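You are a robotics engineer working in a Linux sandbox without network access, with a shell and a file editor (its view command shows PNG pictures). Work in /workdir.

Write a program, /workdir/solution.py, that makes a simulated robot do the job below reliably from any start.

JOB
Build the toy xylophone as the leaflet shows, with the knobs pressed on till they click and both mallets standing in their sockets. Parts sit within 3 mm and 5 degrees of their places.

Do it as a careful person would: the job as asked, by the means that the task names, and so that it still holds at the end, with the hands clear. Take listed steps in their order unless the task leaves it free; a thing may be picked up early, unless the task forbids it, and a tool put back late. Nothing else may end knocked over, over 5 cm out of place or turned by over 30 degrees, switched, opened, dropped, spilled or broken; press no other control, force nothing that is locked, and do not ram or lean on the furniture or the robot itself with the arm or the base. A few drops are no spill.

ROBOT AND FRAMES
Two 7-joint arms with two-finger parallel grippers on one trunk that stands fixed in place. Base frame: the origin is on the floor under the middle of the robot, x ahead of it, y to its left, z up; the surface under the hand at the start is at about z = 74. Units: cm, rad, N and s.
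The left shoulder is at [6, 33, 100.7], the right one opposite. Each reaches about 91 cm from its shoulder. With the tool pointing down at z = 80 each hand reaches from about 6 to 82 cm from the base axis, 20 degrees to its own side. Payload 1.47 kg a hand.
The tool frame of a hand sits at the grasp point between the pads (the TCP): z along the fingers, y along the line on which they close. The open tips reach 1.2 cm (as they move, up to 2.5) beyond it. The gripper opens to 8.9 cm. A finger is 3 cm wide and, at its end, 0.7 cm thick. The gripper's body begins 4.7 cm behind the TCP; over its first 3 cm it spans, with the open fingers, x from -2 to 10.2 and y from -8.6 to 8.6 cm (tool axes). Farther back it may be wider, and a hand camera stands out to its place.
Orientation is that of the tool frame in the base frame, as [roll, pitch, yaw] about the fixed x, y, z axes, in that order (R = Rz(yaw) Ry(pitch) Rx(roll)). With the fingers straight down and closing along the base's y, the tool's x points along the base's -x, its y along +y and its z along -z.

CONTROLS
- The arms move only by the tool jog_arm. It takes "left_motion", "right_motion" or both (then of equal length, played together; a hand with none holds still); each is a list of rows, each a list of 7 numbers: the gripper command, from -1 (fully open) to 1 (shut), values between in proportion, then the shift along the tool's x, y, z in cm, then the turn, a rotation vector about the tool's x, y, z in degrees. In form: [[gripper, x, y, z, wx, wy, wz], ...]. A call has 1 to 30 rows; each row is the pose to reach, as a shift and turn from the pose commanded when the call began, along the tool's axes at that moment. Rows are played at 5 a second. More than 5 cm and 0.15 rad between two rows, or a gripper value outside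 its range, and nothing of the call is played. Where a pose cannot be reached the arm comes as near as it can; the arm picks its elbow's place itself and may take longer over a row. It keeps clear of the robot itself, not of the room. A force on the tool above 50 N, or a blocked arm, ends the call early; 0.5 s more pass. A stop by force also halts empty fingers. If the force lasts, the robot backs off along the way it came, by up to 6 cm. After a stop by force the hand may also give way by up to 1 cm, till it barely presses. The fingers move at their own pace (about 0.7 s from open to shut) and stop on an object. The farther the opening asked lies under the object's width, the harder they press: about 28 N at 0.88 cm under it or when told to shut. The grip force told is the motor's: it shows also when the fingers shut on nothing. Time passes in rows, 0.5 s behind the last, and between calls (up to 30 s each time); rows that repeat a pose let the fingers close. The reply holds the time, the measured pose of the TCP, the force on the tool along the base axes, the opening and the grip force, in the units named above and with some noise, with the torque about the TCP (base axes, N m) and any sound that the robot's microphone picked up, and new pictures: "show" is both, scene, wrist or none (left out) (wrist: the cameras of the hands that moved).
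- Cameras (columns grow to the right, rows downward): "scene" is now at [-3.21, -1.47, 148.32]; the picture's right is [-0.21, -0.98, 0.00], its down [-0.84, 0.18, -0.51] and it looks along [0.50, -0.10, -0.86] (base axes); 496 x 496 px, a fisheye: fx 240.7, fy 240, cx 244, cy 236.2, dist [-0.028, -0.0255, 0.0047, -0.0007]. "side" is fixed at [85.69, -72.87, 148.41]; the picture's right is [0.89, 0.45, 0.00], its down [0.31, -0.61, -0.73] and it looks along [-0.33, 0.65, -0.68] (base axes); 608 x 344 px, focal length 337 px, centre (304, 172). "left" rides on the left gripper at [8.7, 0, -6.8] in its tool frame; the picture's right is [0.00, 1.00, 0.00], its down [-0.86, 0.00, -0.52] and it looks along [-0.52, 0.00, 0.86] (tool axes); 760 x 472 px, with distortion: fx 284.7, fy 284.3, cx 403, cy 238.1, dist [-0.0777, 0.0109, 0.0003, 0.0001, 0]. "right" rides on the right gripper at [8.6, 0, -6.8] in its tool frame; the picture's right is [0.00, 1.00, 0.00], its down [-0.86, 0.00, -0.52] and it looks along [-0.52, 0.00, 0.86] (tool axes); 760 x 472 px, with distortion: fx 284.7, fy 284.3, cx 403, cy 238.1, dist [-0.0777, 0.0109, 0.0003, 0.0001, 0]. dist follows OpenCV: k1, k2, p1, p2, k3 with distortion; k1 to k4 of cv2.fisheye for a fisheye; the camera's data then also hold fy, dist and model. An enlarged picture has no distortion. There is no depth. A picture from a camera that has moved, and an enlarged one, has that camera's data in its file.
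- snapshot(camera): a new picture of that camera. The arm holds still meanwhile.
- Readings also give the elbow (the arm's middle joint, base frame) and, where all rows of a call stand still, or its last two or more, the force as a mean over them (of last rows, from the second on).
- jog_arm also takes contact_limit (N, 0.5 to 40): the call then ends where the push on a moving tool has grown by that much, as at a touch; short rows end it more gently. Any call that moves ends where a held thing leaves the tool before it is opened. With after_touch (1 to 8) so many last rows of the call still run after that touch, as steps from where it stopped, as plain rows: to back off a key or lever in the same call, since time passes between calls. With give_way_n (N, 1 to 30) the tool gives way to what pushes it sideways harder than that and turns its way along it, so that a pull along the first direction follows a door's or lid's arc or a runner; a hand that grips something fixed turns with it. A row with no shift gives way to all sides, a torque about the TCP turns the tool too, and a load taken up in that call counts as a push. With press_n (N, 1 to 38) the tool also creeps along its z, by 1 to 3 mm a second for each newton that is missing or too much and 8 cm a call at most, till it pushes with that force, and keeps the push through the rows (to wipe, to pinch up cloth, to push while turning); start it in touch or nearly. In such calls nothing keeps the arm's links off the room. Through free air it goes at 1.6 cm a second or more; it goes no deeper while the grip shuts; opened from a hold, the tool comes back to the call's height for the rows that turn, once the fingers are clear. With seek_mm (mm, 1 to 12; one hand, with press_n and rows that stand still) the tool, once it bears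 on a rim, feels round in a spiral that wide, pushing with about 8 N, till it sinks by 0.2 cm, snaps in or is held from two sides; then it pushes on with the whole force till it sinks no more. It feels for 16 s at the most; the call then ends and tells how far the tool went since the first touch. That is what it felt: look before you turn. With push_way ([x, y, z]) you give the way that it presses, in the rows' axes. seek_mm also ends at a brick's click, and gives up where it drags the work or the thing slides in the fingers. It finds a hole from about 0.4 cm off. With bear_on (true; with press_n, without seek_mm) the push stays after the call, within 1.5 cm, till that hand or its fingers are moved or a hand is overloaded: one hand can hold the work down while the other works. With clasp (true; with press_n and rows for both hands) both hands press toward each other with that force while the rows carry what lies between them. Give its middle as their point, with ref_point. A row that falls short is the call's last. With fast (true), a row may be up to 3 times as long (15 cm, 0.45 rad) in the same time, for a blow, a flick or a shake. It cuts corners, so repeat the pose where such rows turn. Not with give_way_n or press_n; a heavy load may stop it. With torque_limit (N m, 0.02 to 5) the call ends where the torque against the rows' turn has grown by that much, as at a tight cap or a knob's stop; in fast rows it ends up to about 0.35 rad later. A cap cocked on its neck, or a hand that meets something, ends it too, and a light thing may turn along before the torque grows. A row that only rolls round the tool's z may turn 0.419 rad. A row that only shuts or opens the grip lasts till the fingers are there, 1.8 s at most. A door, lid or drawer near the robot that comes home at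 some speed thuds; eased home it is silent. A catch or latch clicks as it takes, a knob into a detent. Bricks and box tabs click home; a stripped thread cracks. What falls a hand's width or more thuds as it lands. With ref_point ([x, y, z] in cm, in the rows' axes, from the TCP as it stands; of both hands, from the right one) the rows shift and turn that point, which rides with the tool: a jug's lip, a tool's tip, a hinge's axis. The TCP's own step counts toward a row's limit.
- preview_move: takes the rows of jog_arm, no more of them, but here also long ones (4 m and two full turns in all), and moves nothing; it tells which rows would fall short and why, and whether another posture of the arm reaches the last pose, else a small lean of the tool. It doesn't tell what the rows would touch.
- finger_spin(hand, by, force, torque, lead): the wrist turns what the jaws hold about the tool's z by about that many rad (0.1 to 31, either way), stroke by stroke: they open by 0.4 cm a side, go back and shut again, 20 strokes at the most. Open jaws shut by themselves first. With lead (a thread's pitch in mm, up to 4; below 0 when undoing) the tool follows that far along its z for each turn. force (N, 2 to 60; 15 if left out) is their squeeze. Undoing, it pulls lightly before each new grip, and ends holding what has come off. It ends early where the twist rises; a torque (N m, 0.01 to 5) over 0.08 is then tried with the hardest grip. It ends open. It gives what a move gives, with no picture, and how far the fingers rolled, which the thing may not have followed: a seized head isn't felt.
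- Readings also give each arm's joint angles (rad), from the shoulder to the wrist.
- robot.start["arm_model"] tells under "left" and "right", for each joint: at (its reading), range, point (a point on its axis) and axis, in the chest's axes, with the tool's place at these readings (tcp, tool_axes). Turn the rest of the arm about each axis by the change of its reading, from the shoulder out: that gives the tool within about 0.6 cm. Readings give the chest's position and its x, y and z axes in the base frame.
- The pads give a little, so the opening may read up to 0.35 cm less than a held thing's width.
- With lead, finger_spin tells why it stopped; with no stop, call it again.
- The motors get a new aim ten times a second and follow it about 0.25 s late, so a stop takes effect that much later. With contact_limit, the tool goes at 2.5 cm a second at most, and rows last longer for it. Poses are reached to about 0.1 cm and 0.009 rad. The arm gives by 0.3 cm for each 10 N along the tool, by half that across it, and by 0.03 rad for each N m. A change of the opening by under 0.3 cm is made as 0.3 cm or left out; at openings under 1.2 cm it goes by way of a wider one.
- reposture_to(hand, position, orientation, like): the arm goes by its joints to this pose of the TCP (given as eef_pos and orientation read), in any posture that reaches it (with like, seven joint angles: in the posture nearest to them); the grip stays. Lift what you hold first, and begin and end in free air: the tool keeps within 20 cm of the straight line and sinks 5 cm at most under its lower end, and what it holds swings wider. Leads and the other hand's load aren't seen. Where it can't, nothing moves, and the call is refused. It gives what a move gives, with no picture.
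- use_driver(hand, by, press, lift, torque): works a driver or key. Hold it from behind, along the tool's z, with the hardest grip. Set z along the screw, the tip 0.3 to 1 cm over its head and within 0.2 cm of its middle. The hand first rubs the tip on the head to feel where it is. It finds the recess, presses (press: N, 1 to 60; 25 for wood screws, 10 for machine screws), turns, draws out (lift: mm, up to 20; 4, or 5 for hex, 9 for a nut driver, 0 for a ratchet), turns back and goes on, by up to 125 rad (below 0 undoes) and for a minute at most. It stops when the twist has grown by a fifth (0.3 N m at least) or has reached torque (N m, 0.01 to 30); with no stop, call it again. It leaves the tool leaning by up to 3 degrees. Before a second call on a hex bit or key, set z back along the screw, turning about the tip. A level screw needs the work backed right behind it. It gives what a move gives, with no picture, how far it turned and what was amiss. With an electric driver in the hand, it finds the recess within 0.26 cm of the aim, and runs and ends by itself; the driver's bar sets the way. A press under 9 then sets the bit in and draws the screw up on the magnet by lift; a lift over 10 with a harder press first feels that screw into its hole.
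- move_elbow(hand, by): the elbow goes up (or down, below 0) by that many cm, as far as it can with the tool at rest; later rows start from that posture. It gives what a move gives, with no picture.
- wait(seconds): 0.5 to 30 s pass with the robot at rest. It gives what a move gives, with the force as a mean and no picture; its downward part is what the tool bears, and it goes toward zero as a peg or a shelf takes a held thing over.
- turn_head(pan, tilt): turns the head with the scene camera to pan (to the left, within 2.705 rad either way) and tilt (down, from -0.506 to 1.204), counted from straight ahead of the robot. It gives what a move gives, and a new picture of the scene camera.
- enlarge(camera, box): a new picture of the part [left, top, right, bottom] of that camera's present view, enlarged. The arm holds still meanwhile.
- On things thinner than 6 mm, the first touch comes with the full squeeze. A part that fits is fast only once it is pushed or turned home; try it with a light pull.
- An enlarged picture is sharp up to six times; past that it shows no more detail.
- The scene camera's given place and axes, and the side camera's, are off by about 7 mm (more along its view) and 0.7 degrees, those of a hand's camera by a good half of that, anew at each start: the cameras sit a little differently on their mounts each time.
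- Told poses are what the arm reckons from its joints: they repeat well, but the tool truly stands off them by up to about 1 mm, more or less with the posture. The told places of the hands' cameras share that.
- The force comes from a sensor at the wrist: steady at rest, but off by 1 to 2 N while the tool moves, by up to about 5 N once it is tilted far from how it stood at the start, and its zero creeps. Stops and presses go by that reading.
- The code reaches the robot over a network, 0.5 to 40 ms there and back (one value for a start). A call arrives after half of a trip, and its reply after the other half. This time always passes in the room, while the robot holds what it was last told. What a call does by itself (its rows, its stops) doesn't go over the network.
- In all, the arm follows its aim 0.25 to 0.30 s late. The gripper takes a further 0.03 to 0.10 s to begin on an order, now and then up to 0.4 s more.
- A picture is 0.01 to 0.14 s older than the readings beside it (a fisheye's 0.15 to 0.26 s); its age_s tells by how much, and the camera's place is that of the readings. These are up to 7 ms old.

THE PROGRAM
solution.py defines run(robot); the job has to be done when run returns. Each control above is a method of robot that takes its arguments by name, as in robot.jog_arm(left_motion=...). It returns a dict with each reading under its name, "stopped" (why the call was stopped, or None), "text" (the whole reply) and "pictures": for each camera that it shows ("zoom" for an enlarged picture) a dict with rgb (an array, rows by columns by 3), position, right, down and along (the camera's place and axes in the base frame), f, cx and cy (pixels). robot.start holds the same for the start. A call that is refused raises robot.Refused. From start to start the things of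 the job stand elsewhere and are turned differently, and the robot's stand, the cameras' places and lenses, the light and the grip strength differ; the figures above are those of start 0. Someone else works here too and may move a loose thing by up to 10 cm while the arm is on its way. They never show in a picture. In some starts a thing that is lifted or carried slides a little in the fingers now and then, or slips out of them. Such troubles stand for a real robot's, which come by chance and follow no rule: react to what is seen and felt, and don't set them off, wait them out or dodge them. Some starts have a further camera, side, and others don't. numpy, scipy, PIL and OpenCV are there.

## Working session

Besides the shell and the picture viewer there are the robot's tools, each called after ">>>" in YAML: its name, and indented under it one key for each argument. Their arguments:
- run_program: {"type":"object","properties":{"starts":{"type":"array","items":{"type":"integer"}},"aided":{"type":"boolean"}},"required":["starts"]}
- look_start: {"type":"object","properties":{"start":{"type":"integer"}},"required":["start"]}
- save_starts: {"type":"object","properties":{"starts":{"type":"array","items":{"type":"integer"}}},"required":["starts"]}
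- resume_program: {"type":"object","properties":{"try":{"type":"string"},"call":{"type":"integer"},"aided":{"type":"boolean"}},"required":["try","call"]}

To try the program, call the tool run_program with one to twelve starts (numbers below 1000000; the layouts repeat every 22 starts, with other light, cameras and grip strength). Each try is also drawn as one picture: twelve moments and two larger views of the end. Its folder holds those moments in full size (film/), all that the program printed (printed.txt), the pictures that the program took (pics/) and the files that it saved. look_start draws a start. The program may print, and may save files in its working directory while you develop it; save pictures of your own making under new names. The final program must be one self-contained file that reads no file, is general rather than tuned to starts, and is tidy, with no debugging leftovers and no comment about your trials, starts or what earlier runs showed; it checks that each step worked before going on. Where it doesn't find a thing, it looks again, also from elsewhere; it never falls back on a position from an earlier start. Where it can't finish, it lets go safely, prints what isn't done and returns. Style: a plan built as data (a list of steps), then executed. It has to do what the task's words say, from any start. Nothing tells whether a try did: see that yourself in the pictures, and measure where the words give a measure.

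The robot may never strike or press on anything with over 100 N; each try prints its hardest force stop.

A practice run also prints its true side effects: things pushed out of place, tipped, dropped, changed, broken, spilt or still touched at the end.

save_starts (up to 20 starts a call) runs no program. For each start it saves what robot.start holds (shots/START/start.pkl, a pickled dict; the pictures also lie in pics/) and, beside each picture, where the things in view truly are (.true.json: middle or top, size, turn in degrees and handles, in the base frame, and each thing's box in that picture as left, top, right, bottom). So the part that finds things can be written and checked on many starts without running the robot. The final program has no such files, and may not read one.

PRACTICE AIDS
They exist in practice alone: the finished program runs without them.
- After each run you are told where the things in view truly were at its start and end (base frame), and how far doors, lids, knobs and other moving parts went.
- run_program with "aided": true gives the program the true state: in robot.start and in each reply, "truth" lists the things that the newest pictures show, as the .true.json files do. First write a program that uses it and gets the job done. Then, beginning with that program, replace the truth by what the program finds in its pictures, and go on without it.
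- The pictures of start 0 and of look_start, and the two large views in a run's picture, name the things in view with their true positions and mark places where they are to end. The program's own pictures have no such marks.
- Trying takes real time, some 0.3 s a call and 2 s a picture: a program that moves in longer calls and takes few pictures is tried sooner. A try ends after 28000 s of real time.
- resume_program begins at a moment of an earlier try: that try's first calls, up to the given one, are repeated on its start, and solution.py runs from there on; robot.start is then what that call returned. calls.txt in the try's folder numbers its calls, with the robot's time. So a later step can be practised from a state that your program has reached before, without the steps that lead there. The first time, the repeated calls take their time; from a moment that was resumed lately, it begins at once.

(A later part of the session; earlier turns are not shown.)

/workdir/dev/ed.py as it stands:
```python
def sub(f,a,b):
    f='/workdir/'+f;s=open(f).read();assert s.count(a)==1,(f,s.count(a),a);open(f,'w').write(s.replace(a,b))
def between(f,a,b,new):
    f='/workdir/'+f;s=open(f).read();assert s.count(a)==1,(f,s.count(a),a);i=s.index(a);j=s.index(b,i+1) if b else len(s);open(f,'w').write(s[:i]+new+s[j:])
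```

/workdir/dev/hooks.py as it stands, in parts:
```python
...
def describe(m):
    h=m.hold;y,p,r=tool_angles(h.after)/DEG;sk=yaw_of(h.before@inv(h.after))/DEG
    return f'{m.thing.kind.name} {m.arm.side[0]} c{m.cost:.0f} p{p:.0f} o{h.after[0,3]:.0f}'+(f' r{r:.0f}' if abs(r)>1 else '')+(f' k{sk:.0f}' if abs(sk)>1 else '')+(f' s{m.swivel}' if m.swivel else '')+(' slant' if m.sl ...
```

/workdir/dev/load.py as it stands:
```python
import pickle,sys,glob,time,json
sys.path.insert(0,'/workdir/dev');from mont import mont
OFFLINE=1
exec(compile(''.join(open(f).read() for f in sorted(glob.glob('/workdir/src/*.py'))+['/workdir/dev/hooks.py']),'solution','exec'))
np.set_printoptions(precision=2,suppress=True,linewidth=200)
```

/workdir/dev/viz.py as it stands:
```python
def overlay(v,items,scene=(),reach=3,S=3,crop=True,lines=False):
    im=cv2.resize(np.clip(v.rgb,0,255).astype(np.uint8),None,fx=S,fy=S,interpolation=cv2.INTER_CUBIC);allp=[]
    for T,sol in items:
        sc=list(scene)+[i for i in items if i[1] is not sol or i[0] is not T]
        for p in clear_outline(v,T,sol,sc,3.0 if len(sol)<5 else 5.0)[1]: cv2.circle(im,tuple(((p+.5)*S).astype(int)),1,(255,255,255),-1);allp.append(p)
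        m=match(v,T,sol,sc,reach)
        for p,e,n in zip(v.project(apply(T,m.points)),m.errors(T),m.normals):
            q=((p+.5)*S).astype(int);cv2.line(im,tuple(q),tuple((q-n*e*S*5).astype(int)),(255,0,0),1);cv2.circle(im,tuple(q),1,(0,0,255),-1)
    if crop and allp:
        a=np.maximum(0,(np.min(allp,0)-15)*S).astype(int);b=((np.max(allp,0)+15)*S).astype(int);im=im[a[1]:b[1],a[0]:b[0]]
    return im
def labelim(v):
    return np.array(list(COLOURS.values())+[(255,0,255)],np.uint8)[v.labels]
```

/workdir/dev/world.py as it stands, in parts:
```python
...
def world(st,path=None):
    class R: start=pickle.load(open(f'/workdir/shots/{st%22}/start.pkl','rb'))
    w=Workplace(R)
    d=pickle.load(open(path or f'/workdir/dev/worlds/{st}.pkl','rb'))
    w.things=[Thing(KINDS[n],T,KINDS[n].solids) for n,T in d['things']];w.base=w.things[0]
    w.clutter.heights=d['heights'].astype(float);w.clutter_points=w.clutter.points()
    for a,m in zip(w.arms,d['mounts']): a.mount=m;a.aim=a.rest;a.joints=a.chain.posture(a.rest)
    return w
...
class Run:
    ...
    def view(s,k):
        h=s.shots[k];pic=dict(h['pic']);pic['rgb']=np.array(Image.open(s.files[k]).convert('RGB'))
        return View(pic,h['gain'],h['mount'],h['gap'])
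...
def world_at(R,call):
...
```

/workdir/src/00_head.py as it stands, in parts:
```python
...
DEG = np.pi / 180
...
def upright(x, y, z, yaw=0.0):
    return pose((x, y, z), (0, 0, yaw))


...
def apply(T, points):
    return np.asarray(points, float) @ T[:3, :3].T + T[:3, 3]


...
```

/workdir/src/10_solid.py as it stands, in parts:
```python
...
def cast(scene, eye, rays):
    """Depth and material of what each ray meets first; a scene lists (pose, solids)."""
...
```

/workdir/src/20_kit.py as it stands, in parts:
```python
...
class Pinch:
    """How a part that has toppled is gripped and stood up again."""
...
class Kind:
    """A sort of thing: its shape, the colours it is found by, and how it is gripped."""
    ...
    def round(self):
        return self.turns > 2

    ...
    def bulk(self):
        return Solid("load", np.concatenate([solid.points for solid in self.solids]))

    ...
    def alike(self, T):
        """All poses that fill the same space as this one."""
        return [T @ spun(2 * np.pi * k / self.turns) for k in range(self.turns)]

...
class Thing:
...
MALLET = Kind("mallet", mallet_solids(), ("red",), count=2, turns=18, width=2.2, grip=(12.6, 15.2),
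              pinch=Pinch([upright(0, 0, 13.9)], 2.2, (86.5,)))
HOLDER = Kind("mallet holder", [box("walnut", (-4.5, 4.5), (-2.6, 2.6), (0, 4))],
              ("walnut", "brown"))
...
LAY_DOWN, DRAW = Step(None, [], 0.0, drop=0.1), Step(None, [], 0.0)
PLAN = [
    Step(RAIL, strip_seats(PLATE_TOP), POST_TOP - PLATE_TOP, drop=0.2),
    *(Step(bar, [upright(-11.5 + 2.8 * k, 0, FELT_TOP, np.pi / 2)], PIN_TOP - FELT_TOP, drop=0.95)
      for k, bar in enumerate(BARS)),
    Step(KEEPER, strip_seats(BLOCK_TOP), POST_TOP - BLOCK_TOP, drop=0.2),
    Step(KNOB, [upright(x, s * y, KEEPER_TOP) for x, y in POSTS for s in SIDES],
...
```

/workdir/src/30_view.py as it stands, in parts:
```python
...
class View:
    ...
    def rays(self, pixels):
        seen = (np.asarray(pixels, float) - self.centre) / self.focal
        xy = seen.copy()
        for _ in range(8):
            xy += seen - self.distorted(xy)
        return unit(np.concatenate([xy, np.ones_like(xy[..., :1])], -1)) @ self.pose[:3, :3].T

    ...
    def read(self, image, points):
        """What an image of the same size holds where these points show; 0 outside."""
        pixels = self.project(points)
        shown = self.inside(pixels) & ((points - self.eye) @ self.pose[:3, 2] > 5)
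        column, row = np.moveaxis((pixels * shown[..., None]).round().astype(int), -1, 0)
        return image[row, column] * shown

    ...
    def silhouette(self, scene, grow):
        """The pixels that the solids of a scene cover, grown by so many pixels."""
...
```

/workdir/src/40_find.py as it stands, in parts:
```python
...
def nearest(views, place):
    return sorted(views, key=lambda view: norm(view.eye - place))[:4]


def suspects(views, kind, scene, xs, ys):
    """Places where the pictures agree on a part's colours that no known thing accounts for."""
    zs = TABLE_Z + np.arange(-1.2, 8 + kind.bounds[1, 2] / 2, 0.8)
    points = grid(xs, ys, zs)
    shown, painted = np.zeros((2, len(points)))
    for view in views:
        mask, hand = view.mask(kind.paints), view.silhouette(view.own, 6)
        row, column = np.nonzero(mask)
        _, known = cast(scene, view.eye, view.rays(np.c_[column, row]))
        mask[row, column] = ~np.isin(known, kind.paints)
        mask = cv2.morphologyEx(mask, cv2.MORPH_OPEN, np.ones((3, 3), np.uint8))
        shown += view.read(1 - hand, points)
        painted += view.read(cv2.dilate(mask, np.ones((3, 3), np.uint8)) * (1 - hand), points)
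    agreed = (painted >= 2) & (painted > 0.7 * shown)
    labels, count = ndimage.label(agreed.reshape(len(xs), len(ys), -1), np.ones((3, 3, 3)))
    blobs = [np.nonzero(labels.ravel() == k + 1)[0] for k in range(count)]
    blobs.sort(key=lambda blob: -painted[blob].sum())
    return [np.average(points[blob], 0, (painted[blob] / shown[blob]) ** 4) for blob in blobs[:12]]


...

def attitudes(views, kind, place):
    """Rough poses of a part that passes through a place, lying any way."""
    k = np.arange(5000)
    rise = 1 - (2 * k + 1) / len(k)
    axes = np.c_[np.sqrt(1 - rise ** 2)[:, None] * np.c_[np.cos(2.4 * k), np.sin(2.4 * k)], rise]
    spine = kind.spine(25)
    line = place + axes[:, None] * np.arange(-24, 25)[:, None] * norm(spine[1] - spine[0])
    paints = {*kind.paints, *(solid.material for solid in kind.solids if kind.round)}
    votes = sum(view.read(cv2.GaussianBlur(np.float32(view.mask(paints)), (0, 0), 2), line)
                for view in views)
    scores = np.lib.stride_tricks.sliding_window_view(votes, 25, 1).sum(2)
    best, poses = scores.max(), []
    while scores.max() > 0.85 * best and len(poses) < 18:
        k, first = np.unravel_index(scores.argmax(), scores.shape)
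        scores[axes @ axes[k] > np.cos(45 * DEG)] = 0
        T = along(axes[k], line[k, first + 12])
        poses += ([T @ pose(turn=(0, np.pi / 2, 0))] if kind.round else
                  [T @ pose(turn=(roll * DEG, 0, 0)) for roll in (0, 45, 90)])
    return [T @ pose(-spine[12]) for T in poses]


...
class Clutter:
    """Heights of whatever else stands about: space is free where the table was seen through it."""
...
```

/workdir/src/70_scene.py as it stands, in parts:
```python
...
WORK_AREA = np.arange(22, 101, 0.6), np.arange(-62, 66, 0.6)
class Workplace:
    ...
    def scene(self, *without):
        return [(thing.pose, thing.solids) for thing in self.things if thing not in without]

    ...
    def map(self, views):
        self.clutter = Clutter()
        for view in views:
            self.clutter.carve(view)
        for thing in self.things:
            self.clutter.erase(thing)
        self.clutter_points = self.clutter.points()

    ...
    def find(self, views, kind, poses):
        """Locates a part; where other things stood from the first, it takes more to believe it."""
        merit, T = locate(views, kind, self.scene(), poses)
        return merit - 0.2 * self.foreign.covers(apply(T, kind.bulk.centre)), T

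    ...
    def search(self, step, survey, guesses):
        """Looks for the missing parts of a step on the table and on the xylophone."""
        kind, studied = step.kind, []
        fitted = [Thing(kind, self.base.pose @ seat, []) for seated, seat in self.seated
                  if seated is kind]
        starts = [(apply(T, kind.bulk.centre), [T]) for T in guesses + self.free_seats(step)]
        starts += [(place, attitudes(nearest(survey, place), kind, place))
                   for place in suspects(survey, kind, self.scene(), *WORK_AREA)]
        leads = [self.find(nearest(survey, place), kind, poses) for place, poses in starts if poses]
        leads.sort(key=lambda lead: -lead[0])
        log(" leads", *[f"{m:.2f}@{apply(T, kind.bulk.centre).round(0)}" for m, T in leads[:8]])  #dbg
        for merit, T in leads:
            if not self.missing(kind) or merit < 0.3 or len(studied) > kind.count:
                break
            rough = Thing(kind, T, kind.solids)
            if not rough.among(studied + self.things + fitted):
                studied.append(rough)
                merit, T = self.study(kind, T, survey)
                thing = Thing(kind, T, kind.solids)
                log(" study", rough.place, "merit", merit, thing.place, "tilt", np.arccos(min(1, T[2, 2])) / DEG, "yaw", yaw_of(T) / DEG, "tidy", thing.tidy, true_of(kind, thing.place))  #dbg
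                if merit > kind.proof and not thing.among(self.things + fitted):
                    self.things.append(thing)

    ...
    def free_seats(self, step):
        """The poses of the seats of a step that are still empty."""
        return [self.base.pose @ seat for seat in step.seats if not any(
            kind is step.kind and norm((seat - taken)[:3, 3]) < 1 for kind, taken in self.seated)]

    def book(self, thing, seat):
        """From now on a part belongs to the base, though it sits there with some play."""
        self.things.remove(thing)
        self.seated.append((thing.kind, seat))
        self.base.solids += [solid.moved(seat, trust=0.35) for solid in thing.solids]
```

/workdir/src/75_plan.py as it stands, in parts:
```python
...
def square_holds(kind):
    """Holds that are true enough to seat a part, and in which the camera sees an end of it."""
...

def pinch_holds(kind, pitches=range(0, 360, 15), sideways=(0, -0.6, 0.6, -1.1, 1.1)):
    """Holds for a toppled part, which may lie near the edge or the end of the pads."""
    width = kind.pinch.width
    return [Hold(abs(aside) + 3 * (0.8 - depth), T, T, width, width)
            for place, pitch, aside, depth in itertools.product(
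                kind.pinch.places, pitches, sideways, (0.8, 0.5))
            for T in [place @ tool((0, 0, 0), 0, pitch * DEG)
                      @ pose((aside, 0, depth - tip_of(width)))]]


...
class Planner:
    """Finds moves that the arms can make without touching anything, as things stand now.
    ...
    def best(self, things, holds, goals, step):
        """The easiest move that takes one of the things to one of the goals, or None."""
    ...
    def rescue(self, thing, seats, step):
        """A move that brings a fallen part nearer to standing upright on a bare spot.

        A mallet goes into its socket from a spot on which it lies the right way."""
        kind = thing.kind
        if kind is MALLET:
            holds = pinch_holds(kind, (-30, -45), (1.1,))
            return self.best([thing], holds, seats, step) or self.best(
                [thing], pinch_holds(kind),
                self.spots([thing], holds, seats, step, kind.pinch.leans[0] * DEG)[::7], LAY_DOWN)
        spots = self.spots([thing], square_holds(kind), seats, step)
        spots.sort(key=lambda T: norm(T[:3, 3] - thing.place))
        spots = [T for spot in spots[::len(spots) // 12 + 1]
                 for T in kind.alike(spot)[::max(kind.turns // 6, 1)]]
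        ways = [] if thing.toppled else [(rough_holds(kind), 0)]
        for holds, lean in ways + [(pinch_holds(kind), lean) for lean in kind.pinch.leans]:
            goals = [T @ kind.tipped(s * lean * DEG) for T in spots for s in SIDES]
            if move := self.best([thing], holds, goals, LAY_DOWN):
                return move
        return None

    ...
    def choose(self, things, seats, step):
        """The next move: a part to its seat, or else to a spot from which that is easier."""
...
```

>>> run_program:
  starts: [1,3,5,8,11,14,17,19]
  aided: true

```text
start 1: the program ran to its end; ended at 358 s after 167 calls; force stops 0; side effects: none; picture: runs/027_start1/film.png
truly, at the start (base frame, cm): xylophone base middle [55.8, -3.6, 77.2], turned -93.0 degrees; brown rail middle [70.1, 17.4, 75.5], turned -87.0 degrees; brown rail middle [66.6, -13.2, 75.5], turned -89.0 degrees; red bar middle [53.7, 23.0, 74.5], turned -93.0 degrees; orange bar middle [44.0, -32.5, 74.5], turned -97.0 degrees; yellow bar middle [51.3, 46.1, 74.5], turned 116.0 degrees; green bar middle [57.7, 17.1, 74.5], turned -95.0 degrees; teal bar middle [54.7, -42.6, 74.5], turned 71.0 degrees; blue bar middle [48.3, -25.6, 74.5], turned -98.0 degrees; purple bar middle [49.3, 32.0, 74.5], turned -101.0 degrees; pink bar middle [83.2, -26.2, 74.5], turned 91.0 degrees; white keeper strip middle [77.6, 8.1, 74.5], turned -89.0 degrees; white keeper strip middle [72.2, -18.8, 74.5], turned -85.0 degrees; mallet middle [72.0, -40.3, 82.0], turned 84.0 degrees; mallet middle [77.6, -40.9, 82.0], turned 84.0 degrees; black knob middle [66.0, 42.8, 74.8], turned 113.0 degrees
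truly, at the end (base frame, cm): xylophone base middle [55.8, -3.6, 77.2], turned -93.0 degrees; brown rail middle [70.1, 17.4, 75.5], turned -87.0 degrees; brown rail middle [66.6, -13.2, 75.5], turned -89.0 degrees; red bar middle [53.7, 23.0, 74.5], turned -93.0 degrees; orange bar middle [44.0, -32.5, 74.5], turned -97.0 degrees; yellow bar middle [51.3, 46.1, 74.5], turned 116.0 degrees; green bar middle [57.7, 17.1, 74.5], turned -95.0 degrees; teal bar middle [54.7, -42.6, 74.5], turned 71.0 degrees; blue bar middle [48.3, -25.6, 74.5], turned -98.0 degrees; purple bar middle [49.3, 32.0, 74.5], turned -101.0 degrees; pink bar middle [83.2, -26.2, 74.5], turned 91.0 degrees; white keeper strip middle [77.6, 8.1, 74.5], turned -89.0 degrees; white keeper strip middle [72.2, -18.8, 74.5], turned -85.0 degrees; mallet middle [57.3, -18.3, 83.1], turned -137.0 degrees; mallet middle [53.1, -18.2, 83.1], turned 109.0 degrees; black knob middle [66.0, 42.8, 74.8], turned 113.0 degrees
Setback: dropped on purpose.
Setback: dropped on purpose.
The xylophone is built.

start 3: the program ran to its end; ended at 1122 s after 494 calls; force stops 0; side effects: none; picture: runs/027_start3/film.png
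truly, at the start (base frame, cm): xylophone base middle [57.7, 10.3, 77.2], turned -83.0 degrees; brown rail middle [69.7, 23.0, 75.5], turned -89.0 degrees; brown rail middle [70.7, -7.7, 75.5], turned -91.0 degrees; red bar middle [52.8, 33.6, 74.5], turned -90.0 degrees; orange bar middle [45.7, -28.3, 74.5], turned -76.0 degrees; yellow bar middle [73.6, 56.4, 74.5], turned -91.0 degrees; green bar middle [83.7, 37.3, 74.5], turned -141.0 degrees; teal bar middle [36.7, -34.9, 74.5], turned 89.0 degrees; blue bar middle [40.4, -9.2, 74.5], turned -59.0 degrees; purple bar middle [52.6, 41.3, 74.5], turned 80.0 degrees; pink bar middle [74.7, -39.3, 74.5], turned -138.0 degrees; white keeper strip middle [73.5, 24.0, 74.5], turned -92.0 degrees; white keeper strip middle [74.9, -5.4, 74.5], turned -85.0 degrees; mallet middle [67.6, -27.6, 82.0], turned 78.0 degrees; mallet middle [73.1, -28.7, 82.0], turned 78.0 degrees; black knob middle [67.6, 40.2, 74.8], turned 31.0 degrees
truly, at the end (base frame, cm): xylophone base middle [57.7, 10.3, 77.2], turned -83.0 degrees; brown rail middle [69.7, 23.0, 75.5], turned -89.0 degrees; brown rail middle [70.7, -7.7, 75.5], turned -91.0 degrees; red bar middle [52.8, 33.6, 74.5], turned -90.0 degrees; orange bar middle [45.7, -28.3, 74.5], turned -76.0 degrees; yellow bar middle [73.6, 56.4, 74.5], turned -91.0 degrees; green bar middle [83.7, 37.3, 74.5], turned -141.0 degrees; teal bar middle [36.7, -34.9, 74.5], turned 89.0 degrees; blue bar middle [40.4, -9.2, 74.5], turned -59.0 degrees; purple bar middle [52.6, 41.3, 74.5], turned 80.0 degrees; pink bar middle [74.7, -39.3, 74.5], turned -138.0 degrees; white keeper strip middle [73.5, 24.0, 74.5], turned -92.0 degrees; white keeper strip middle [74.9, -5.4,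 74.5], turned -85.0 degrees; mallet middle [63.8, -7.5, 75.6], turned 123.0 degrees; mallet middle [61.6, -4.0, 83.1], turned 39.0 degrees; black knob middle [67.6, 40.2, 74.8], turned 31.0 degrees
Setback: dropped on purpose.
Setback: no mallet was found within reach.
Setback: no mallet was found within reach.
Setback: no mallet was found within reach.
Setback: no mallet was found within reach.
Setback: no mallet was found within reach.
Setback: no mallet was found within reach.
Setback: no mallet was found within reach.
Setback: no mallet was found within reach.
Setback: no mallet was found within reach.
Setback: no mallet was found within reach.
Setback: no mallet was found within reach.
Setback: no mallet was found within reach.
Setback: no mallet was found within reach.
Setback: no mallet was found within reach.
Setback: no mallet was found within reach.
Not done: no mallet could be fitted; still to be fitted: mallet.

start 5: the program ran to its end; ended at 347 s after 163 calls; force stops 0; side effects: none; picture: runs/027_start5/film.png
truly, at the start (base frame, cm): xylophone base middle [46.2, 1.0, 77.2], turned -33.0 degrees; brown rail middle [70.4, 18.7, 75.5], turned -92.0 degrees; brown rail middle [69.4, -15.5, 75.5], turned -90.0 degrees; red bar middle [56.6, 29.9, 74.5], turned -87.0 degrees; orange bar middle [83.5, -32.9, 74.5], turned 46.0 degrees; yellow bar middle [50.4, 39.3, 74.5], turned -97.0 degrees; green bar middle [55.1, 21.2, 74.5], turned -107.0 degrees; teal bar middle [40.8, -26.6, 74.5], turned 38.0 degrees; blue bar middle [56.6, -18.2, 74.5], turned -89.0 degrees; purple bar middle [49.3, 48.3, 74.5], turned 75.0 degrees; pink bar middle [58.2, -29.6, 74.5], turned 115.0 degrees; white keeper strip middle [76.4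, 22.1, 74.5], turned -91.0 degrees; white keeper strip middle [74.3, -10.5, 74.5], turned -90.0 degrees; mallet middle [59.2, -37.4, 82.0], turned 66.0 degrees; mallet middle [64.4, -39.7, 82.0], turned 66.0 degrees; black knob middle [85.8, 38.4, 74.8], turned 138.0 degrees
truly, at the end (base frame, cm): xylophone base middle [46.2, 1.0, 77.2], turned -33.0 degrees; brown rail middle [70.4, 18.7, 75.5], turned -92.0 degrees; brown rail middle [69.4, -15.5, 75.5], turned -90.0 degrees; red bar middle [56.6, 29.9, 74.5], turned -87.0 degrees; orange bar middle [83.5, -32.9, 74.5], turned 46.0 degrees; yellow bar middle [50.4, 39.3, 74.5], turned -97.0 degrees; green bar middle [55.1, 21.2, 74.5], turned -107.0 degrees; teal bar middle [40.8, -26.6, 74.5], turned 38.0 degrees; blue bar middle [56.6, -18.2, 74.5], turned -89.0 degrees; purple bar middle [49.3, 48.3, 74.5], turned 75.0 degrees; pink bar middle [58.2, -29.6, 74.5], turned 115.0 degrees; white keeper strip middle [76.4, 22.1, 74.5], turned -91.0 degrees; white keeper strip middle [74.3, -10.5, 74.5], turned -90.0 degrees; mallet middle [57.5, -8.9, 83.1], turned 117.0 degrees; mallet middle [59.8, -5.4, 83.1], turned 51.0 degrees; black knob middle [85.8, 38.4, 74.8], turned 138.0 degrees
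Setback: dropped on purpose.
Setback: dropped on purpose.
The xylophone is built.

start 8: the program ran to its end; ended at 456 s after 209 calls; force stops 0; side effects: none; picture: runs/027_start8/film.png
truly, at the start (base frame, cm): xylophone base middle [45.4, 0.3, 77.2], turned 2.0 degrees; brown rail middle [69.3, 40.4, 75.5], turned -179.0 degrees; brown rail middle [65.6, -18.3, 75.5], turned 93.0 degrees; red bar middle [54.9, 23.3, 74.5], turned -95.0 degrees; orange bar middle [49.3, -38.4, 74.5], turned -90.0 degrees; yellow bar middle [60.2, 28.6, 74.5], turned -95.0 degrees; green bar middle [47.0, 18.2, 74.5], turned -90.0 degrees; teal bar middle [51.6, -48.3, 74.5], turned 89.0 degrees; blue bar middle [55.2, -17.6, 74.5], turned -88.0 degrees; purple bar middle [42.3, 33.0, 74.5], turned 180.0 degrees; pink bar middle [52.4, -31.5, 74.5], turned -125.0 degrees; white keeper strip middle [74.0, 13.5, 74.5], turned -90.0 degrees; white keeper strip middle [72.8, -17.1, 74.5], turned -94.0 degrees; mallet middle [68.4, -37.0, 82.0], turned 75.0 degrees; mallet middle [73.8, -38.5, 82.0], turned 75.0 degrees; black knob middle [67.8, 7.8, 74.8], turned -73.0 degrees
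truly, at the end (base frame, cm): xylophone base middle [45.4, 0.3, 77.2], turned 2.0 degrees; brown rail middle [69.3, 40.4, 75.5], turned -179.0 degrees; brown rail middle [65.6, -18.3, 75.5], turned 93.0 degrees; red bar middle [54.9, 23.3, 74.5], turned -95.0 degrees; orange bar middle [49.3, -38.4, 74.5], turned -90.0 degrees; yellow bar middle [60.2, 28.6, 74.5], turned -95.0 degrees; green bar middle [47.0, 18.2, 74.5], turned -90.0 degrees; teal bar middle [51.6, -48.3, 74.5], turned 89.0 degrees; blue bar middle [55.2, -17.6, 74.5], turned -88.0 degrees; purple bar middle [42.3, 33.0, 74.5], turned 180.0 degrees; pink bar middle [52.4, -31.5, 74.5], turned -125.0 degrees; white keeper strip middle [74.0, 13.5, 74.5], turned -90.0 degrees; white keeper strip middle [72.8, -17.1, 74.5], turned -94.0 degrees; mallet middle [60.2, -1.1, 83.1], turned 59.0 degrees; mallet middle [60.1, 2.8, 83.1], turned -45.0 degrees; green satin spool middle [53.0, -54.2, 77.6], turned -166.0 degrees
Setback: dropped on purpose.
Setback: dropped on purpose.
The xylophone is built.

start 11: the program ran to its end; ended at 357 s after 158 calls; force stops 0; side effects: none; picture: runs/027_start11/film.png
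truly, at the start (base frame, cm): xylophone base middle [51.2, 7.3, 77.2], turned -96.0 degrees; brown rail middle [69.0, 23.5, 75.5], turned -90.0 degrees; brown rail middle [70.8, -8.6, 75.5], turned -95.0 degrees; red bar middle [51.1, 34.1, 74.5], turned -85.0 degrees; orange bar middle [50.7, -25.6, 74.5], turned -97.0 degrees; yellow bar middle [46.1, 49.7, 74.5], turned 154.0 degrees; green bar middle [48.8, 27.5, 74.5], turned -88.0 degrees; teal bar middle [50.2, -31.6, 74.5], turned 100.0 degrees; blue bar middle [61.6, -18.8, 74.5], turned 90.0 degrees; purple bar middle [68.3, 46.7, 74.5], turned 6.0 degrees; pink bar middle [65.5, -26.9, 74.5], turned 108.0 degrees; white keeper strip middle [74.9, 21.0, 74.5], turned -88.0 degrees; white keeper strip middle [75.9, -11.2, 74.5], turned 88.0 degrees; mallet middle [74.3, -30.2, 82.0], turned 88.0 degrees; mallet middle [79.9, -30.3, 82.0], turned 88.0 degrees; black knob middle [64.3, 19.2, 74.8], turned 40.0 degrees
truly, at the end (base frame, cm): xylophone base middle [51.2, 7.3, 77.2], turned -96.0 degrees; brown rail middle [69.0, 23.5, 75.5], turned -90.0 degrees; brown rail middle [70.8, -8.6, 75.5], turned -95.0 degrees; red bar middle [51.1, 34.1, 74.5], turned -85.0 degrees; orange bar middle [50.7, -25.6, 74.5], turned -97.0 degrees; yellow bar middle [46.1, 49.7, 74.5], turned 154.0 degrees; green bar middle [48.8, 27.5, 74.5], turned -88.0 degrees; teal bar middle [50.2, -31.6, 74.5], turned 100.0 degrees; blue bar middle [61.6, -18.8, 74.5], turned 90.0 degrees; purple bar middle [68.3, 46.7, 74.5], turned 6.0 degrees; pink bar middle [65.5, -26.9, 74.5], turned 108.0 degrees; white keeper strip middle [74.9, 21.0, 74.5], turned -88.0 degrees; white keeper strip middle [75.9, -11.2, 74.5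], turned 88.0 degrees; mallet middle [51.4, -7.7, 83.1], turned 54.0 degrees; mallet middle [47.6, -7.4, 83.1], turned -54.0 degrees; black knob middle [64.3, 19.2, 74.8], turned 40.0 degrees
Setback: dropped on purpose.
Setback: dropped on purpose.
The xylophone is built.

start 14: the program ran to its end; ended at 1077 s after 479 calls; force stops 0; side effects: none; picture: runs/027_start14/film.png
truly, at the start (base frame, cm): xylophone base middle [53.8, -4.1, 77.2], turned -92.0 degrees; brown rail middle [67.0, 11.0, 75.5], turned -89.0 degrees; brown rail middle [65.8, -18.6, 75.5], turned -94.0 degrees; red bar middle [53.8, 24.4, 74.5], turned -84.0 degrees; orange bar middle [41.0, -32.6, 74.5], turned -13.0 degrees; yellow bar middle [52.9, 40.5, 74.5], turned 179.0 degrees; green bar middle [46.5, 16.6, 74.5], turned -86.0 degrees; teal bar middle [79.8, -46.1, 74.5], turned 55.0 degrees; blue bar middle [56.3, -24.6, 74.5], turned -100.0 degrees; purple bar middle [66.1, 42.4, 74.5], turned -68.0 degrees; pink bar middle [54.9, -33.8, 74.5], turned -80.0 degrees; white keeper strip middle [72.8, 16.2, 74.5], turned -93.0 degrees; white keeper strip middle [70.7, -19.5, 74.5], turned -94.0 degrees; mallet middle [60.9, -42.9, 82.0], turned 107.0 degrees; mallet middle [66.2, -41.2, 82.0], turned 107.0 degrees; black knob middle [65.6, 31.7, 74.8], turned -82.0 degrees
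truly, at the end (base frame, cm): xylophone base middle [53.8, -4.1, 77.2], turned -92.0 degrees; brown rail middle [67.0, 11.0, 75.5], turned -89.0 degrees; brown rail middle [65.8, -18.6, 75.5], turned -94.0 degrees; red bar middle [53.8, 24.4, 74.5], turned -84.0 degrees; orange bar middle [41.0, -32.6, 74.5], turned -13.0 degrees; yellow bar middle [52.9, 40.5, 74.5], turned 179.0 degrees; green bar middle [46.5, 16.6, 74.5], turned -86.0 degrees; teal bar middle [79.8, -46.1, 74.5], turned 55.0 degrees; blue bar middle [56.3, -24.6, 74.5], turned -100.0 degrees; purple bar middle [66.1, 42.4, 74.5], turned -68.0 degrees; pink bar middle [54.9, -33.8, 74.5], turned -80.0 degrees; white keeper strip middle [72.8, 16.2, 74.5], turned -93.0 degrees; white keeper strip middle [70.7, -19.5, 74.5], turned -94.0 degrees; mallet middle [54.8, -23.6, 75.7], turned 10.0 degrees; mallet middle [55.2, -18.8, 83.1], turned -11.0 degrees; black knob middle [65.6, 31.7, 74.8], turned -82.0 degrees
Setback: dropped on purpose.
Setback: no mallet was found within reach.
Setback: no mallet was found within reach.
Setback: no mallet was found within reach.
Setback: no mallet was found within reach.
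Setback: no mallet was found within reach.
Setback: no mallet was found within reach.
Setback: no mallet was found within reach.
Setback: no mallet was found within reach.
Setback: no mallet was found within reach.
Setback: no mallet was found within reach.
Setback: no mallet was found within reach.
Setback: no mallet was found within reach.
Setback: no mallet was found within reach.
Setback: no mallet was found within reach.
Setback: no mallet was found within reach.
Not done: no mallet could be fitted; still to be fitted: mallet.

start 17: the program ran to its end; ended at 453 s after 209 calls; force stops 0; side effects: none; picture: runs/027_start17/film.png
truly, at the start (base frame, cm): xylophone base middle [50.3, -3.0, 77.2], turned -83.0 degrees; brown rail middle [70.2, 14.1, 75.5], turned -87.0 degrees; brown rail middle [68.4, -20.9, 75.5], turned -91.0 degrees; red bar middle [56.5, 23.7, 74.5], turned -91.0 degrees; orange bar middle [50.9, -35.8, 74.5], turned -105.0 degrees; yellow bar middle [47.0, 33.5, 74.5], turned 15.0 degrees; green bar middle [45.2, 18.5, 74.5], turned -83.0 degrees; teal bar middle [47.5, -45.8, 74.5], turned -68.0 degrees; blue bar middle [51.9, -25.5, 74.5], turned 88.0 degrees; purple bar middle [60.1, 33.0, 74.5], turned -138.0 degrees; pink bar middle [79.6, -38.9, 74.5], turned -26.0 degrees; white keeper strip middle [74.5, 14.0, 74.5], turned -91.0 degrees; white keeper strip middle [73.1, -16.4, 74.5], turned -85.0 degrees; mallet middle [64.3, -42.9, 82.0], turned 104.0 degrees; mallet middle [69.8, -41.6, 82.0], turned 104.0 degrees; black knob middle [72.9, 39.0, 74.8], turned -176.0 degrees
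truly, at the end (base frame, cm): xylophone base middle [50.3, -3.0, 77.2], turned -83.0 degrees; brown rail middle [70.2, 14.1, 75.5], turned -87.0 degrees; brown rail middle [68.4, -20.9, 75.5], turned -91.0 degrees; red bar middle [56.5, 23.7, 74.5], turned -91.0 degrees; orange bar middle [50.9, -35.8, 74.5], turned -105.0 degrees; yellow bar middle [47.0, 33.5, 74.5], turned 15.0 degrees; green bar middle [45.2, 18.5, 74.5], turned -83.0 degrees; teal bar middle [47.5, -45.8, 74.5], turned -68.0 degrees; blue bar middle [51.9, -25.5, 74.5], turned 88.0 degrees; purple bar middle [60.1, 33.0, 74.5], turned -138.0 degrees; pink bar middle [79.6, -38.9, 74.5], turned -26.0 degrees; white keeper strip middle [74.5, 14.0, 74.5], turned -91.0 degrees; white keeper strip middle [73.1, -16.4, 74.5], turned -85.0 degrees; mallet middle [54.2, -17.4, 83.1], turned 125.0 degrees; mallet middle [50.1, -17.5, 83.1], turned -158.0 degrees; black knob middle [72.9, 39.0, 74.8], turned -176.0 degrees
Setback: dropped on purpose.
Setback: dropped on purpose.
The xylophone is built.

start 19: the program ran to its end; ended at 371 s after 165 calls; force stops 0; side effects: none; picture: runs/027_start19/film.png
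truly, at the start (base frame, cm): xylophone base middle [44.3, -4.3, 77.2], turned 60.0 degrees; brown rail middle [68.7, 11.3, 75.5], turned -88.0 degrees; brown rail middle [66.6, -20.1, 75.5], turned -90.0 degrees; red bar middle [55.9, 44.6, 74.5], turned 124.0 degrees; orange bar middle [42.8, -31.1, 74.5], turned -162.0 degrees; yellow bar middle [58.9, 29.1, 74.5], turned 172.0 degrees; green bar middle [59.4, 17.6, 74.5], turned -90.0 degrees; teal bar middle [58.0, -41.2, 74.5], turned -139.0 degrees; blue bar middle [78.1, -51.0, 74.5], turned -56.0 degrees; purple bar middle [43.3, 24.7, 74.5], turned 76.0 degrees; pink bar middle [60.1, -28.9, 74.5], turned -38.0 degrees; white keeper strip middle [75.0, 12.6, 74.5], turned 84.0 degrees; white keeper strip middle [72.2, -18.6, 74.5], turned -101.0 degrees; mallet middle [71.2, -39.2, 82.0], turned 92.0 degrees; mallet middle [76.8, -39.0, 82.0], turned 92.0 degrees; black knob middle [67.7, 38.5, 74.8], turned -143.0 degrees
truly, at the end (base frame, cm): xylophone base middle [44.3, -4.3, 77.2], turned 60.0 degrees; brown rail middle [68.7, 11.3, 75.5], turned -88.0 degrees; brown rail middle [66.6, -20.1, 75.5], turned -90.0 degrees; red bar middle [55.9, 44.6, 74.5], turned 124.0 degrees; orange bar middle [42.8, -31.1, 74.5], turned -162.0 degrees; yellow bar middle [58.9, 29.1, 74.5], turned 172.0 degrees; green bar middle [59.4, 17.6, 74.5], turned -90.0 degrees; teal bar middle [58.0, -41.2, 74.5], turned -139.0 degrees; blue bar middle [78.1, -51.0, 74.5], turned -56.0 degrees; purple bar middle [43.3, 24.7, 74.5], turned 76.0 degrees; pink bar middle [60.1, -28.9, 74.5], turned -38.0 degrees; white keeper strip middle [75.0, 12.6, 74.5], turned 84.0 degrees; white keeper strip middle [72.2,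 -18.6, 74.5], turned -101.0 degrees; mallet middle [53.4, 7.7, 83.1], turned 162.0 degrees; mallet middle [49.9, 9.6, 83.1], turned -77.0 degrees; green satin spool middle [53.0, -54.2, 77.6], turned -166.0 degrees
Setback: dropped on purpose.
Setback: dropped on purpose.
The xylophone is built.
```

```bash
cd /workdir; for s in 3 14; do grep -v "stops so far" runs/027_start$s/log.txt | grep -A14 "DROP" | cut -c1-190; done; for s in 1 5 8 11 17 19; do echo == $s; grep -E "lower|TROUBLE|MOVE" runs/027_start$s/log.txt | cut -d' ' -f2- | cut -c1-60 | tr '\n' ';'; done; cat > dev/v.py <<'E'
exec(open('/workdir/dev/world.py').read())
ims=[]
for n in ('027_start3','027_start14'):
    a=Run(n)
    ks=[k for k,s in enumerate(a.shots) if 100<s['pic']['position'][2]<108 and k>25][:4]
    ims.append(np.hstack([np.array(Image.open(a.files[k]).convert('RGB')) for k in (ks[0],ks[2])]))
Image.fromarray(np.vstack(ims)).save('dev/a.png')
E
python3 dev/v.py
```

```text
[105|c44|s17] DROP mallet 6 12 [ 64.13 -14.06  99.02]
[108|c46|s17]   ! right  ['heard: thud'] [-0.2  0.3  0.3]
[110|c48|s17] TROUBLE dropped on purpose
[158|c72|s27] stock ['mallet'] base 0.91 []
[158|c72|s27]  leads 0.62@[51. 32. 78.] 0.29@[61.  4. 79.] 0.09@[62. -3. 83.] 0.08@[ 83. -12.  78.] 0.03@[ 68. -27.  82.] 0.01@[ 84. -13.  82.] 0.00@[58. -5. 83.] -0.05@[57. 26. 76.]
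[185|c81|s31]   base 0.92 [-0.08  0.13 -0.02] 0.03
[185|c81|s31]  study [51.07 32.48 77.81] merit 0.36 [50.89 32.38 77.77] tilt 86.5 yaw -0.07 tidy False -
[185|c81|s31] MOVE mallet r c2 p10 o-0 73,-29 >62,-4
[193|c84|s32]  at pick 0.92 [ 0.09 -0.1  -0.01  0.07 -0.04  0.38] [0.27 0.1 ] wide 0.92
[198|c87|s32]  gap 2.16 [-0.6  0.4  0.3] off [-0.05 -0.02 -0.02] None
[200|c89|s33]  held 0.92 [-0.04 -0.04 -0.05  0.15  0.12  0.06] true [-0.09 -0.07  0.09] t0
[205|c91|s34]   base 0.87 [-0.05 -0.22  0.  ] 0.05
[205|c91|s34]  held 0.88 [-0.    0.   -0.    0.18 -0.    0.02] true [ 0.08 -0.03  0.1 ] t0
[205|c91|s34]    misfit 0.22 height 5.6
[207|c93|s35]   base 0.87 [-0.    0.01  0.01] 0.05
[106|c44|s17] DROP mallet 10 20 [ 58.12 -30.1   98.98]
[110|c46|s17]   ! right  ['heard: thud'] [-0.1 -0.3  0.5]
[112|c48|s17] TROUBLE dropped on purpose
[158|c72|s27] stock ['mallet'] base 0.96 []
[158|c72|s27]  leads 0.35@[ 52. -11.  76.] 0.18@[ 55. -20.  83.] 0.13@[ 82. -19.  82.] 0.07@[ 51. -18.  83.] 0.00@[ 61. -43.  82.] 0.00@[ 86. -26.  82.] -0.19@[ 54. -64.  75.] -4.01@[85. -9.
[173|c74|s28]   care 0.6
[176|c76|s29]   care 0.6
[187|c82|s31]   base 0.96 [ 0.01 -0.    0.01] 0.02
[187|c82|s31]  study [ 51.67 -11.16  76.42] merit 0.36 [ 51.69 -11.24  76.32] tilt 86.5 yaw -74.38 tidy False -
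[187|c82|s31] MOVE mallet r c1 p0 o-0 66,-41 >55,-19
[196|c85|s32]  at pick 0.83 [ 0.08  0.04 -0.    0.09  0.18 -0.67] [0.13 0.26] wide 0.83
[200|c88|s32]  gap 2.16 [0.  0.2 0.1] off [ 0.02 -0.04  0.02] None
[203|c90|s33]  held 0.67 [-0.17 -0.05  0.13  0.74 -0.09  0.01] true [-0.13  0.18  0.23] t1
[208|c92|s34]   base 0.93 [0.01 0.11 0.03] 0.05
[208|c92|s34]  held 0.9 [ 0.04 -0.01  0.01  0.07  0.    0.01] true [ 0.08 -0.02  0.12] t0
== 1
MOVE mallet r c2 p10 o-0 72,-40 >57,-18;TROUBLE dropped on purpose;MOVE mallet r c3 p-45 o2 s0.7 68,-43 >57,-18; lower 0.18;MOVE mallet r c3 p10 o-0 78,-41 >53,-18;TROUBLE dropped on purpose;MOVE mallet r c2 p10 o-0 78,-41 >53,-18; lower -0.01;== 5
MOVE mallet r c1 p0 o-0 59,-37 >57,-9;TROUBLE dropped on purpose;MOVE mallet r c1 p0 o-0 59,-37 >57,-9; lower -0.05;MOVE mallet r c1 p0 o-0 64,-40 >59,-5;TROUBLE dropped on purpose;MOVE mallet r c1 p0 o-0 64,-40 >59,-5; lower -0.01;== 8
MOVE mallet r c1 p0 o-0 68,-37 >60,-1;TROUBLE dropped on purpose;MOVE mallet r c1 p0 o-0 68,-37 >60,-1; lower -0.04;MOVE mallet r c2 p10 o-0 74,-38 >60,3;TROUBLE dropped on purpose;MOVE mallet r c1 p90 o-2 r-63 44,-30 LAY >31,-42;MOVE mallet l c3 p-45 o2 31,-43 >60,3; lower 0.13;== 11
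MOVE mallet r c2 p10 o-0 74,-30 >52,-8;TROUBLE dropped on purpose;MOVE mallet r c3 p20 o-0 80,-30 >48,-7;TROUBLE dropped on purpose;MOVE mallet l c3 p-45 o2 s-0.35 64,-22 >48,-7; lower 0.05;== 17
MOVE mallet r c1 p0 o-0 70,-42 >54,-17;TROUBLE dropped on purpose;MOVE mallet r c1 p90 o-2 r-63 61,-31 LAY >40,-19;MOVE mallet l c3 p-45 o2 40,-20 >50,-18; lower 0.04;MOVE mallet r c1 p0 o-0 64,-43 >54,-17;TROUBLE dropped on purpose;MOVE mallet r c1 p0 o-0 64,-43 >54,-17; lower -0.3;== 19
MOVE mallet r c2 p0 o-0 71,-39 >53,7;TROUBLE dropped on purpose;MOVE mallet r c2 p0 o-0 71,-39 >53,7; lower 0.0;MOVE mallet r c2 p10 o-0 77,-39 >50,9;TROUBLE dropped on purpose;MOVE mallet l c7 p-45 o2 48,5 >50,9; lower 0.08;
```

View /workdir/dev/a.png

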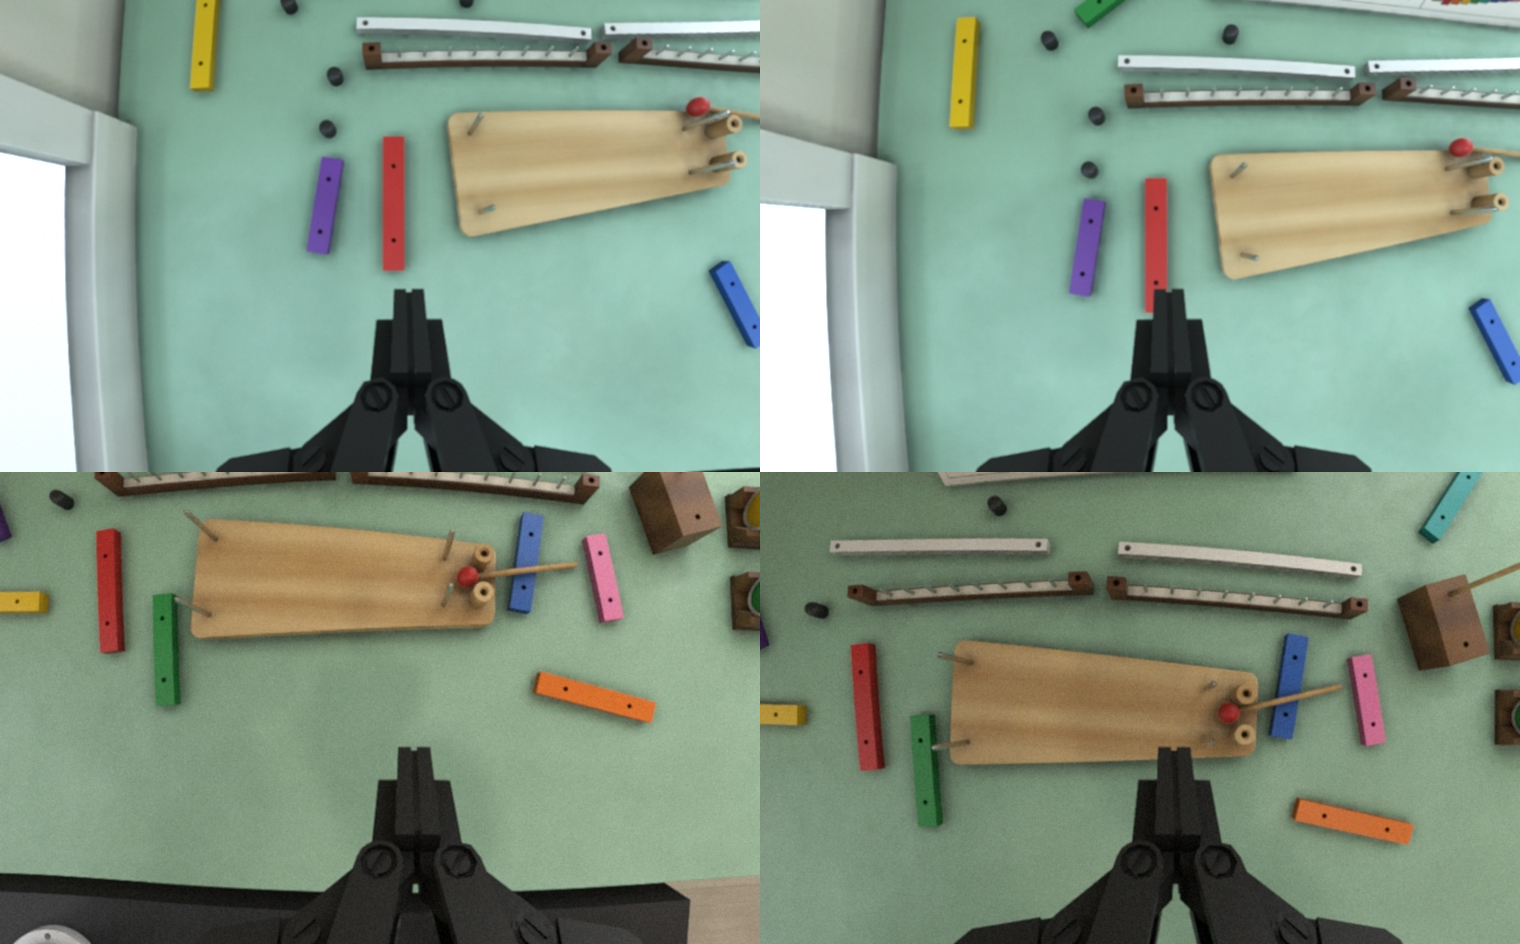

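```bash
cd /workdir; python3 - <<'E'
exec(open('dev/ed.py').read())
f='src/40_find.py'
sub(f,'''def suspects(views, kind, scene, xs, ys):
    """Places where the pictures agree on a part's colours that no known thing accounts for."""
''','''def stray(view, paints, scene):
    """The pixels of these colours that no known thing accounts for."""
    mask = view.mask(paints)
    row, column = np.nonzero(mask)
    _, known = cast(scene, view.eye, view.rays(np.c_[column, row]))
    mask[row, column] = ~np.isin(known, paints)
    return mask


def suspects(views, kind, scene, xs, ys):
    """Places where the pictures agree on stray colours of a part."""
''')
between(f,'''        mask, hand = view.mask(kind.paints), view.silhouette(view.own, 6)''','''        mask = cv2.morphologyEx(mask, cv2.MORPH_OPEN''','''        mask, hand = stray(view, kind.paints, scene), view.silhouette(view.own, 6)
''')
sub(f,"def attitudes(views, kind, place):","def attitudes(views, kind, scene, place):")
between(f,'''    paints = {*kind.paints, *(solid.material for solid in kind.solids if kind.round)}''','''    scores = np.lib''','''    masks = [(view, np.float32(stray(view, paints, scene))) for view in views
             for paints in [kind.paints] + [("wood",)] * (kind is MALLET)]
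    votes = sum(view.read(cv2.GaussianBlur(mask, (0, 0), 2), line) for view, mask in masks)
''')
f='src/70_scene.py'
sub(f,"attitudes(views, kind, place)","attitudes(views, kind, self.scene(), place)")
sub(f,"attitudes(nearest(survey, place), kind, place)","attitudes(nearest(survey, place), kind, self.scene(), place)")
f='src/20_kit.py'
sub(f,'''HOLDER = Kind(''','''SHAFT_PINCH = Pinch([upright(0, 0, z) for z in (10.5, 8, 5.5)], 0.6, MALLET.pinch.leans)
HOLDER = Kind(''')
f='src/75_plan.py'
sub(f,'''def pinch_holds(kind, pitches''','''def pinch_holds(pinch, pitches''')
sub(f,"width = kind.pinch.width","width = pinch.width")
sub(f,"                kind.pinch.places, pitches,","                pinch.places, pitches,")
between(f,'''            holds = pinch_holds(kind, (-30, -45), (1.1,))''','''        spots = self.spots([thing], square_holds(kind), seats, step)''','''            holds = pinch_holds(kind.pinch, (-30, -45), (1.1,))
            if move := self.best([thing], holds, seats, step):
                return move
            spots = self.spots([thing], holds, seats, step, kind.pinch.leans[0] * DEG)[::7]
            return (self.best([thing], pinch_holds(kind.pinch), spots, LAY_DOWN)
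                    or self.best([thing], pinch_holds(SHAFT_PINCH), spots, LAY_DOWN))
''')
sub(f,"[(pinch_holds(kind), lean) for lean in kind.pinch.leans]","[(pinch_holds(kind.pinch), lean) for lean in kind.pinch.leans]")
E
grep -n "pinch_holds\|attitudes(" src/*.py
cat > dev/t27.py <<'E'
exec(open('/workdir/dev/world.py').read())
log=print
for n in sys.argv[1:]:
    R=Run(n);w=world_at(R,10**6)
    # state after the other mallet was seated
    step=PLAN[-1];m=[t for t in w.things if t.kind is MALLET]
    seat={'027_start3':0,'027_start14':0}[n]
    w.book(m[0],step.seats[seat])
    N=len(R.shots);ks=[k for k in range(N-40,N) if R.shots[k]['pic']['position'][2]>110][-10:]
    survey=[R.view(k) for k in ks];w.foreign=Clutter();w.foreign.heights*=0
    t=time.time();kind=MALLET
    starts=[(p,attitudes(nearest(survey,p),kind,w.scene(),p)) for p in suspects(survey,kind,w.scene(),*WORK_AREA)]
    leads=sorted([w.find(nearest(survey,p),kind,ps) for p,ps in starts if ps],key=lambda l:-l[0])
    print(n,[(round(m,2),apply(T,kind.bulk.centre).round(1)) for m,T in leads[:3]],time.time()-t)
    th=Thing(kind,leads[0][1],kind.solids);w.things.append(th);w.map(survey)
    t=time.time();mv=Planner(w).choose([th],w.free_seats(step),step);print(mv and (describe(mv),mv.hold.width),time.time()-t)
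    if mv:
        P=Planner(w);holds=pinch_holds(kind.pinch,(-30,-45),(1.1,));seats=[T for s in w.free_seats(step) for T in kind.alike(s)]
        mv=P.best([th],pinch_holds(SHAFT_PINCH),P.spots([th],holds,seats,step,86.5*DEG)[::7],LAY_DOWN);print('shaft',mv and describe(mv))
E
timeout 550 python3 dev/t27.py 027_start3 027_start14
```

```text
src/40_find.py:104:def attitudes(views, kind, scene, place):
src/70_scene.py:181:        return self.find(views, kind, [guess, *attitudes(views, kind, self.scene(), place)])
src/70_scene.py:189:        starts += [(place, attitudes(nearest(survey, place), kind, self.scene(), place))
src/75_plan.py:67:def pinch_holds(pinch, pitches=range(0, 360, 15), sideways=(0, -0.6, 0.6, -1.1, 1.1)):
src/75_plan.py:239:            holds = pinch_holds(kind.pinch, (-30, -45), (1.1,))
src/75_plan.py:243:            return (self.best([thing], pinch_holds(kind.pinch), spots, LAY_DOWN)
src/75_plan.py:244:                    or self.best([thing], pinch_holds(SHAFT_PINCH), spots, LAY_DOWN))
src/75_plan.py:250:        for holds, lean in ways + [(pinch_holds(kind.pinch), lean) for lean in kind.pinch.leans]:
027_start3 [(np.float64(0.66), array([63.8, -7.5, 75.5])), (np.float64(0.19), array([ 50.2, -50.1,  80.9])), (np.float64(0.15), array([80.7, -8.1, 84.1]))] 7.22117805480957
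('mallet r c7 p75 o-2 r-180 slant 64,-15 LAY >41,-22', 0.6) 29.018401384353638
shaft mallet r c7 p75 o-2 r-180 slant 64,-15 LAY >41,-22
027_start14 [(np.float64(0.8), array([ 54.8, -23.5,  75.7])), (np.float64(0.1), array([ 83.1, -12.8,  84.7])), (np.float64(0.05), array([ 82.1, -22. ,  84.5]))] 6.427907943725586
('mallet r c8 p45 o-2 r-180 56,-31 LAY >35,-31', 0.6) 6.752245664596558
shaft mallet r c8 p45 o-2 r-180 56,-31 LAY >35,-31
```

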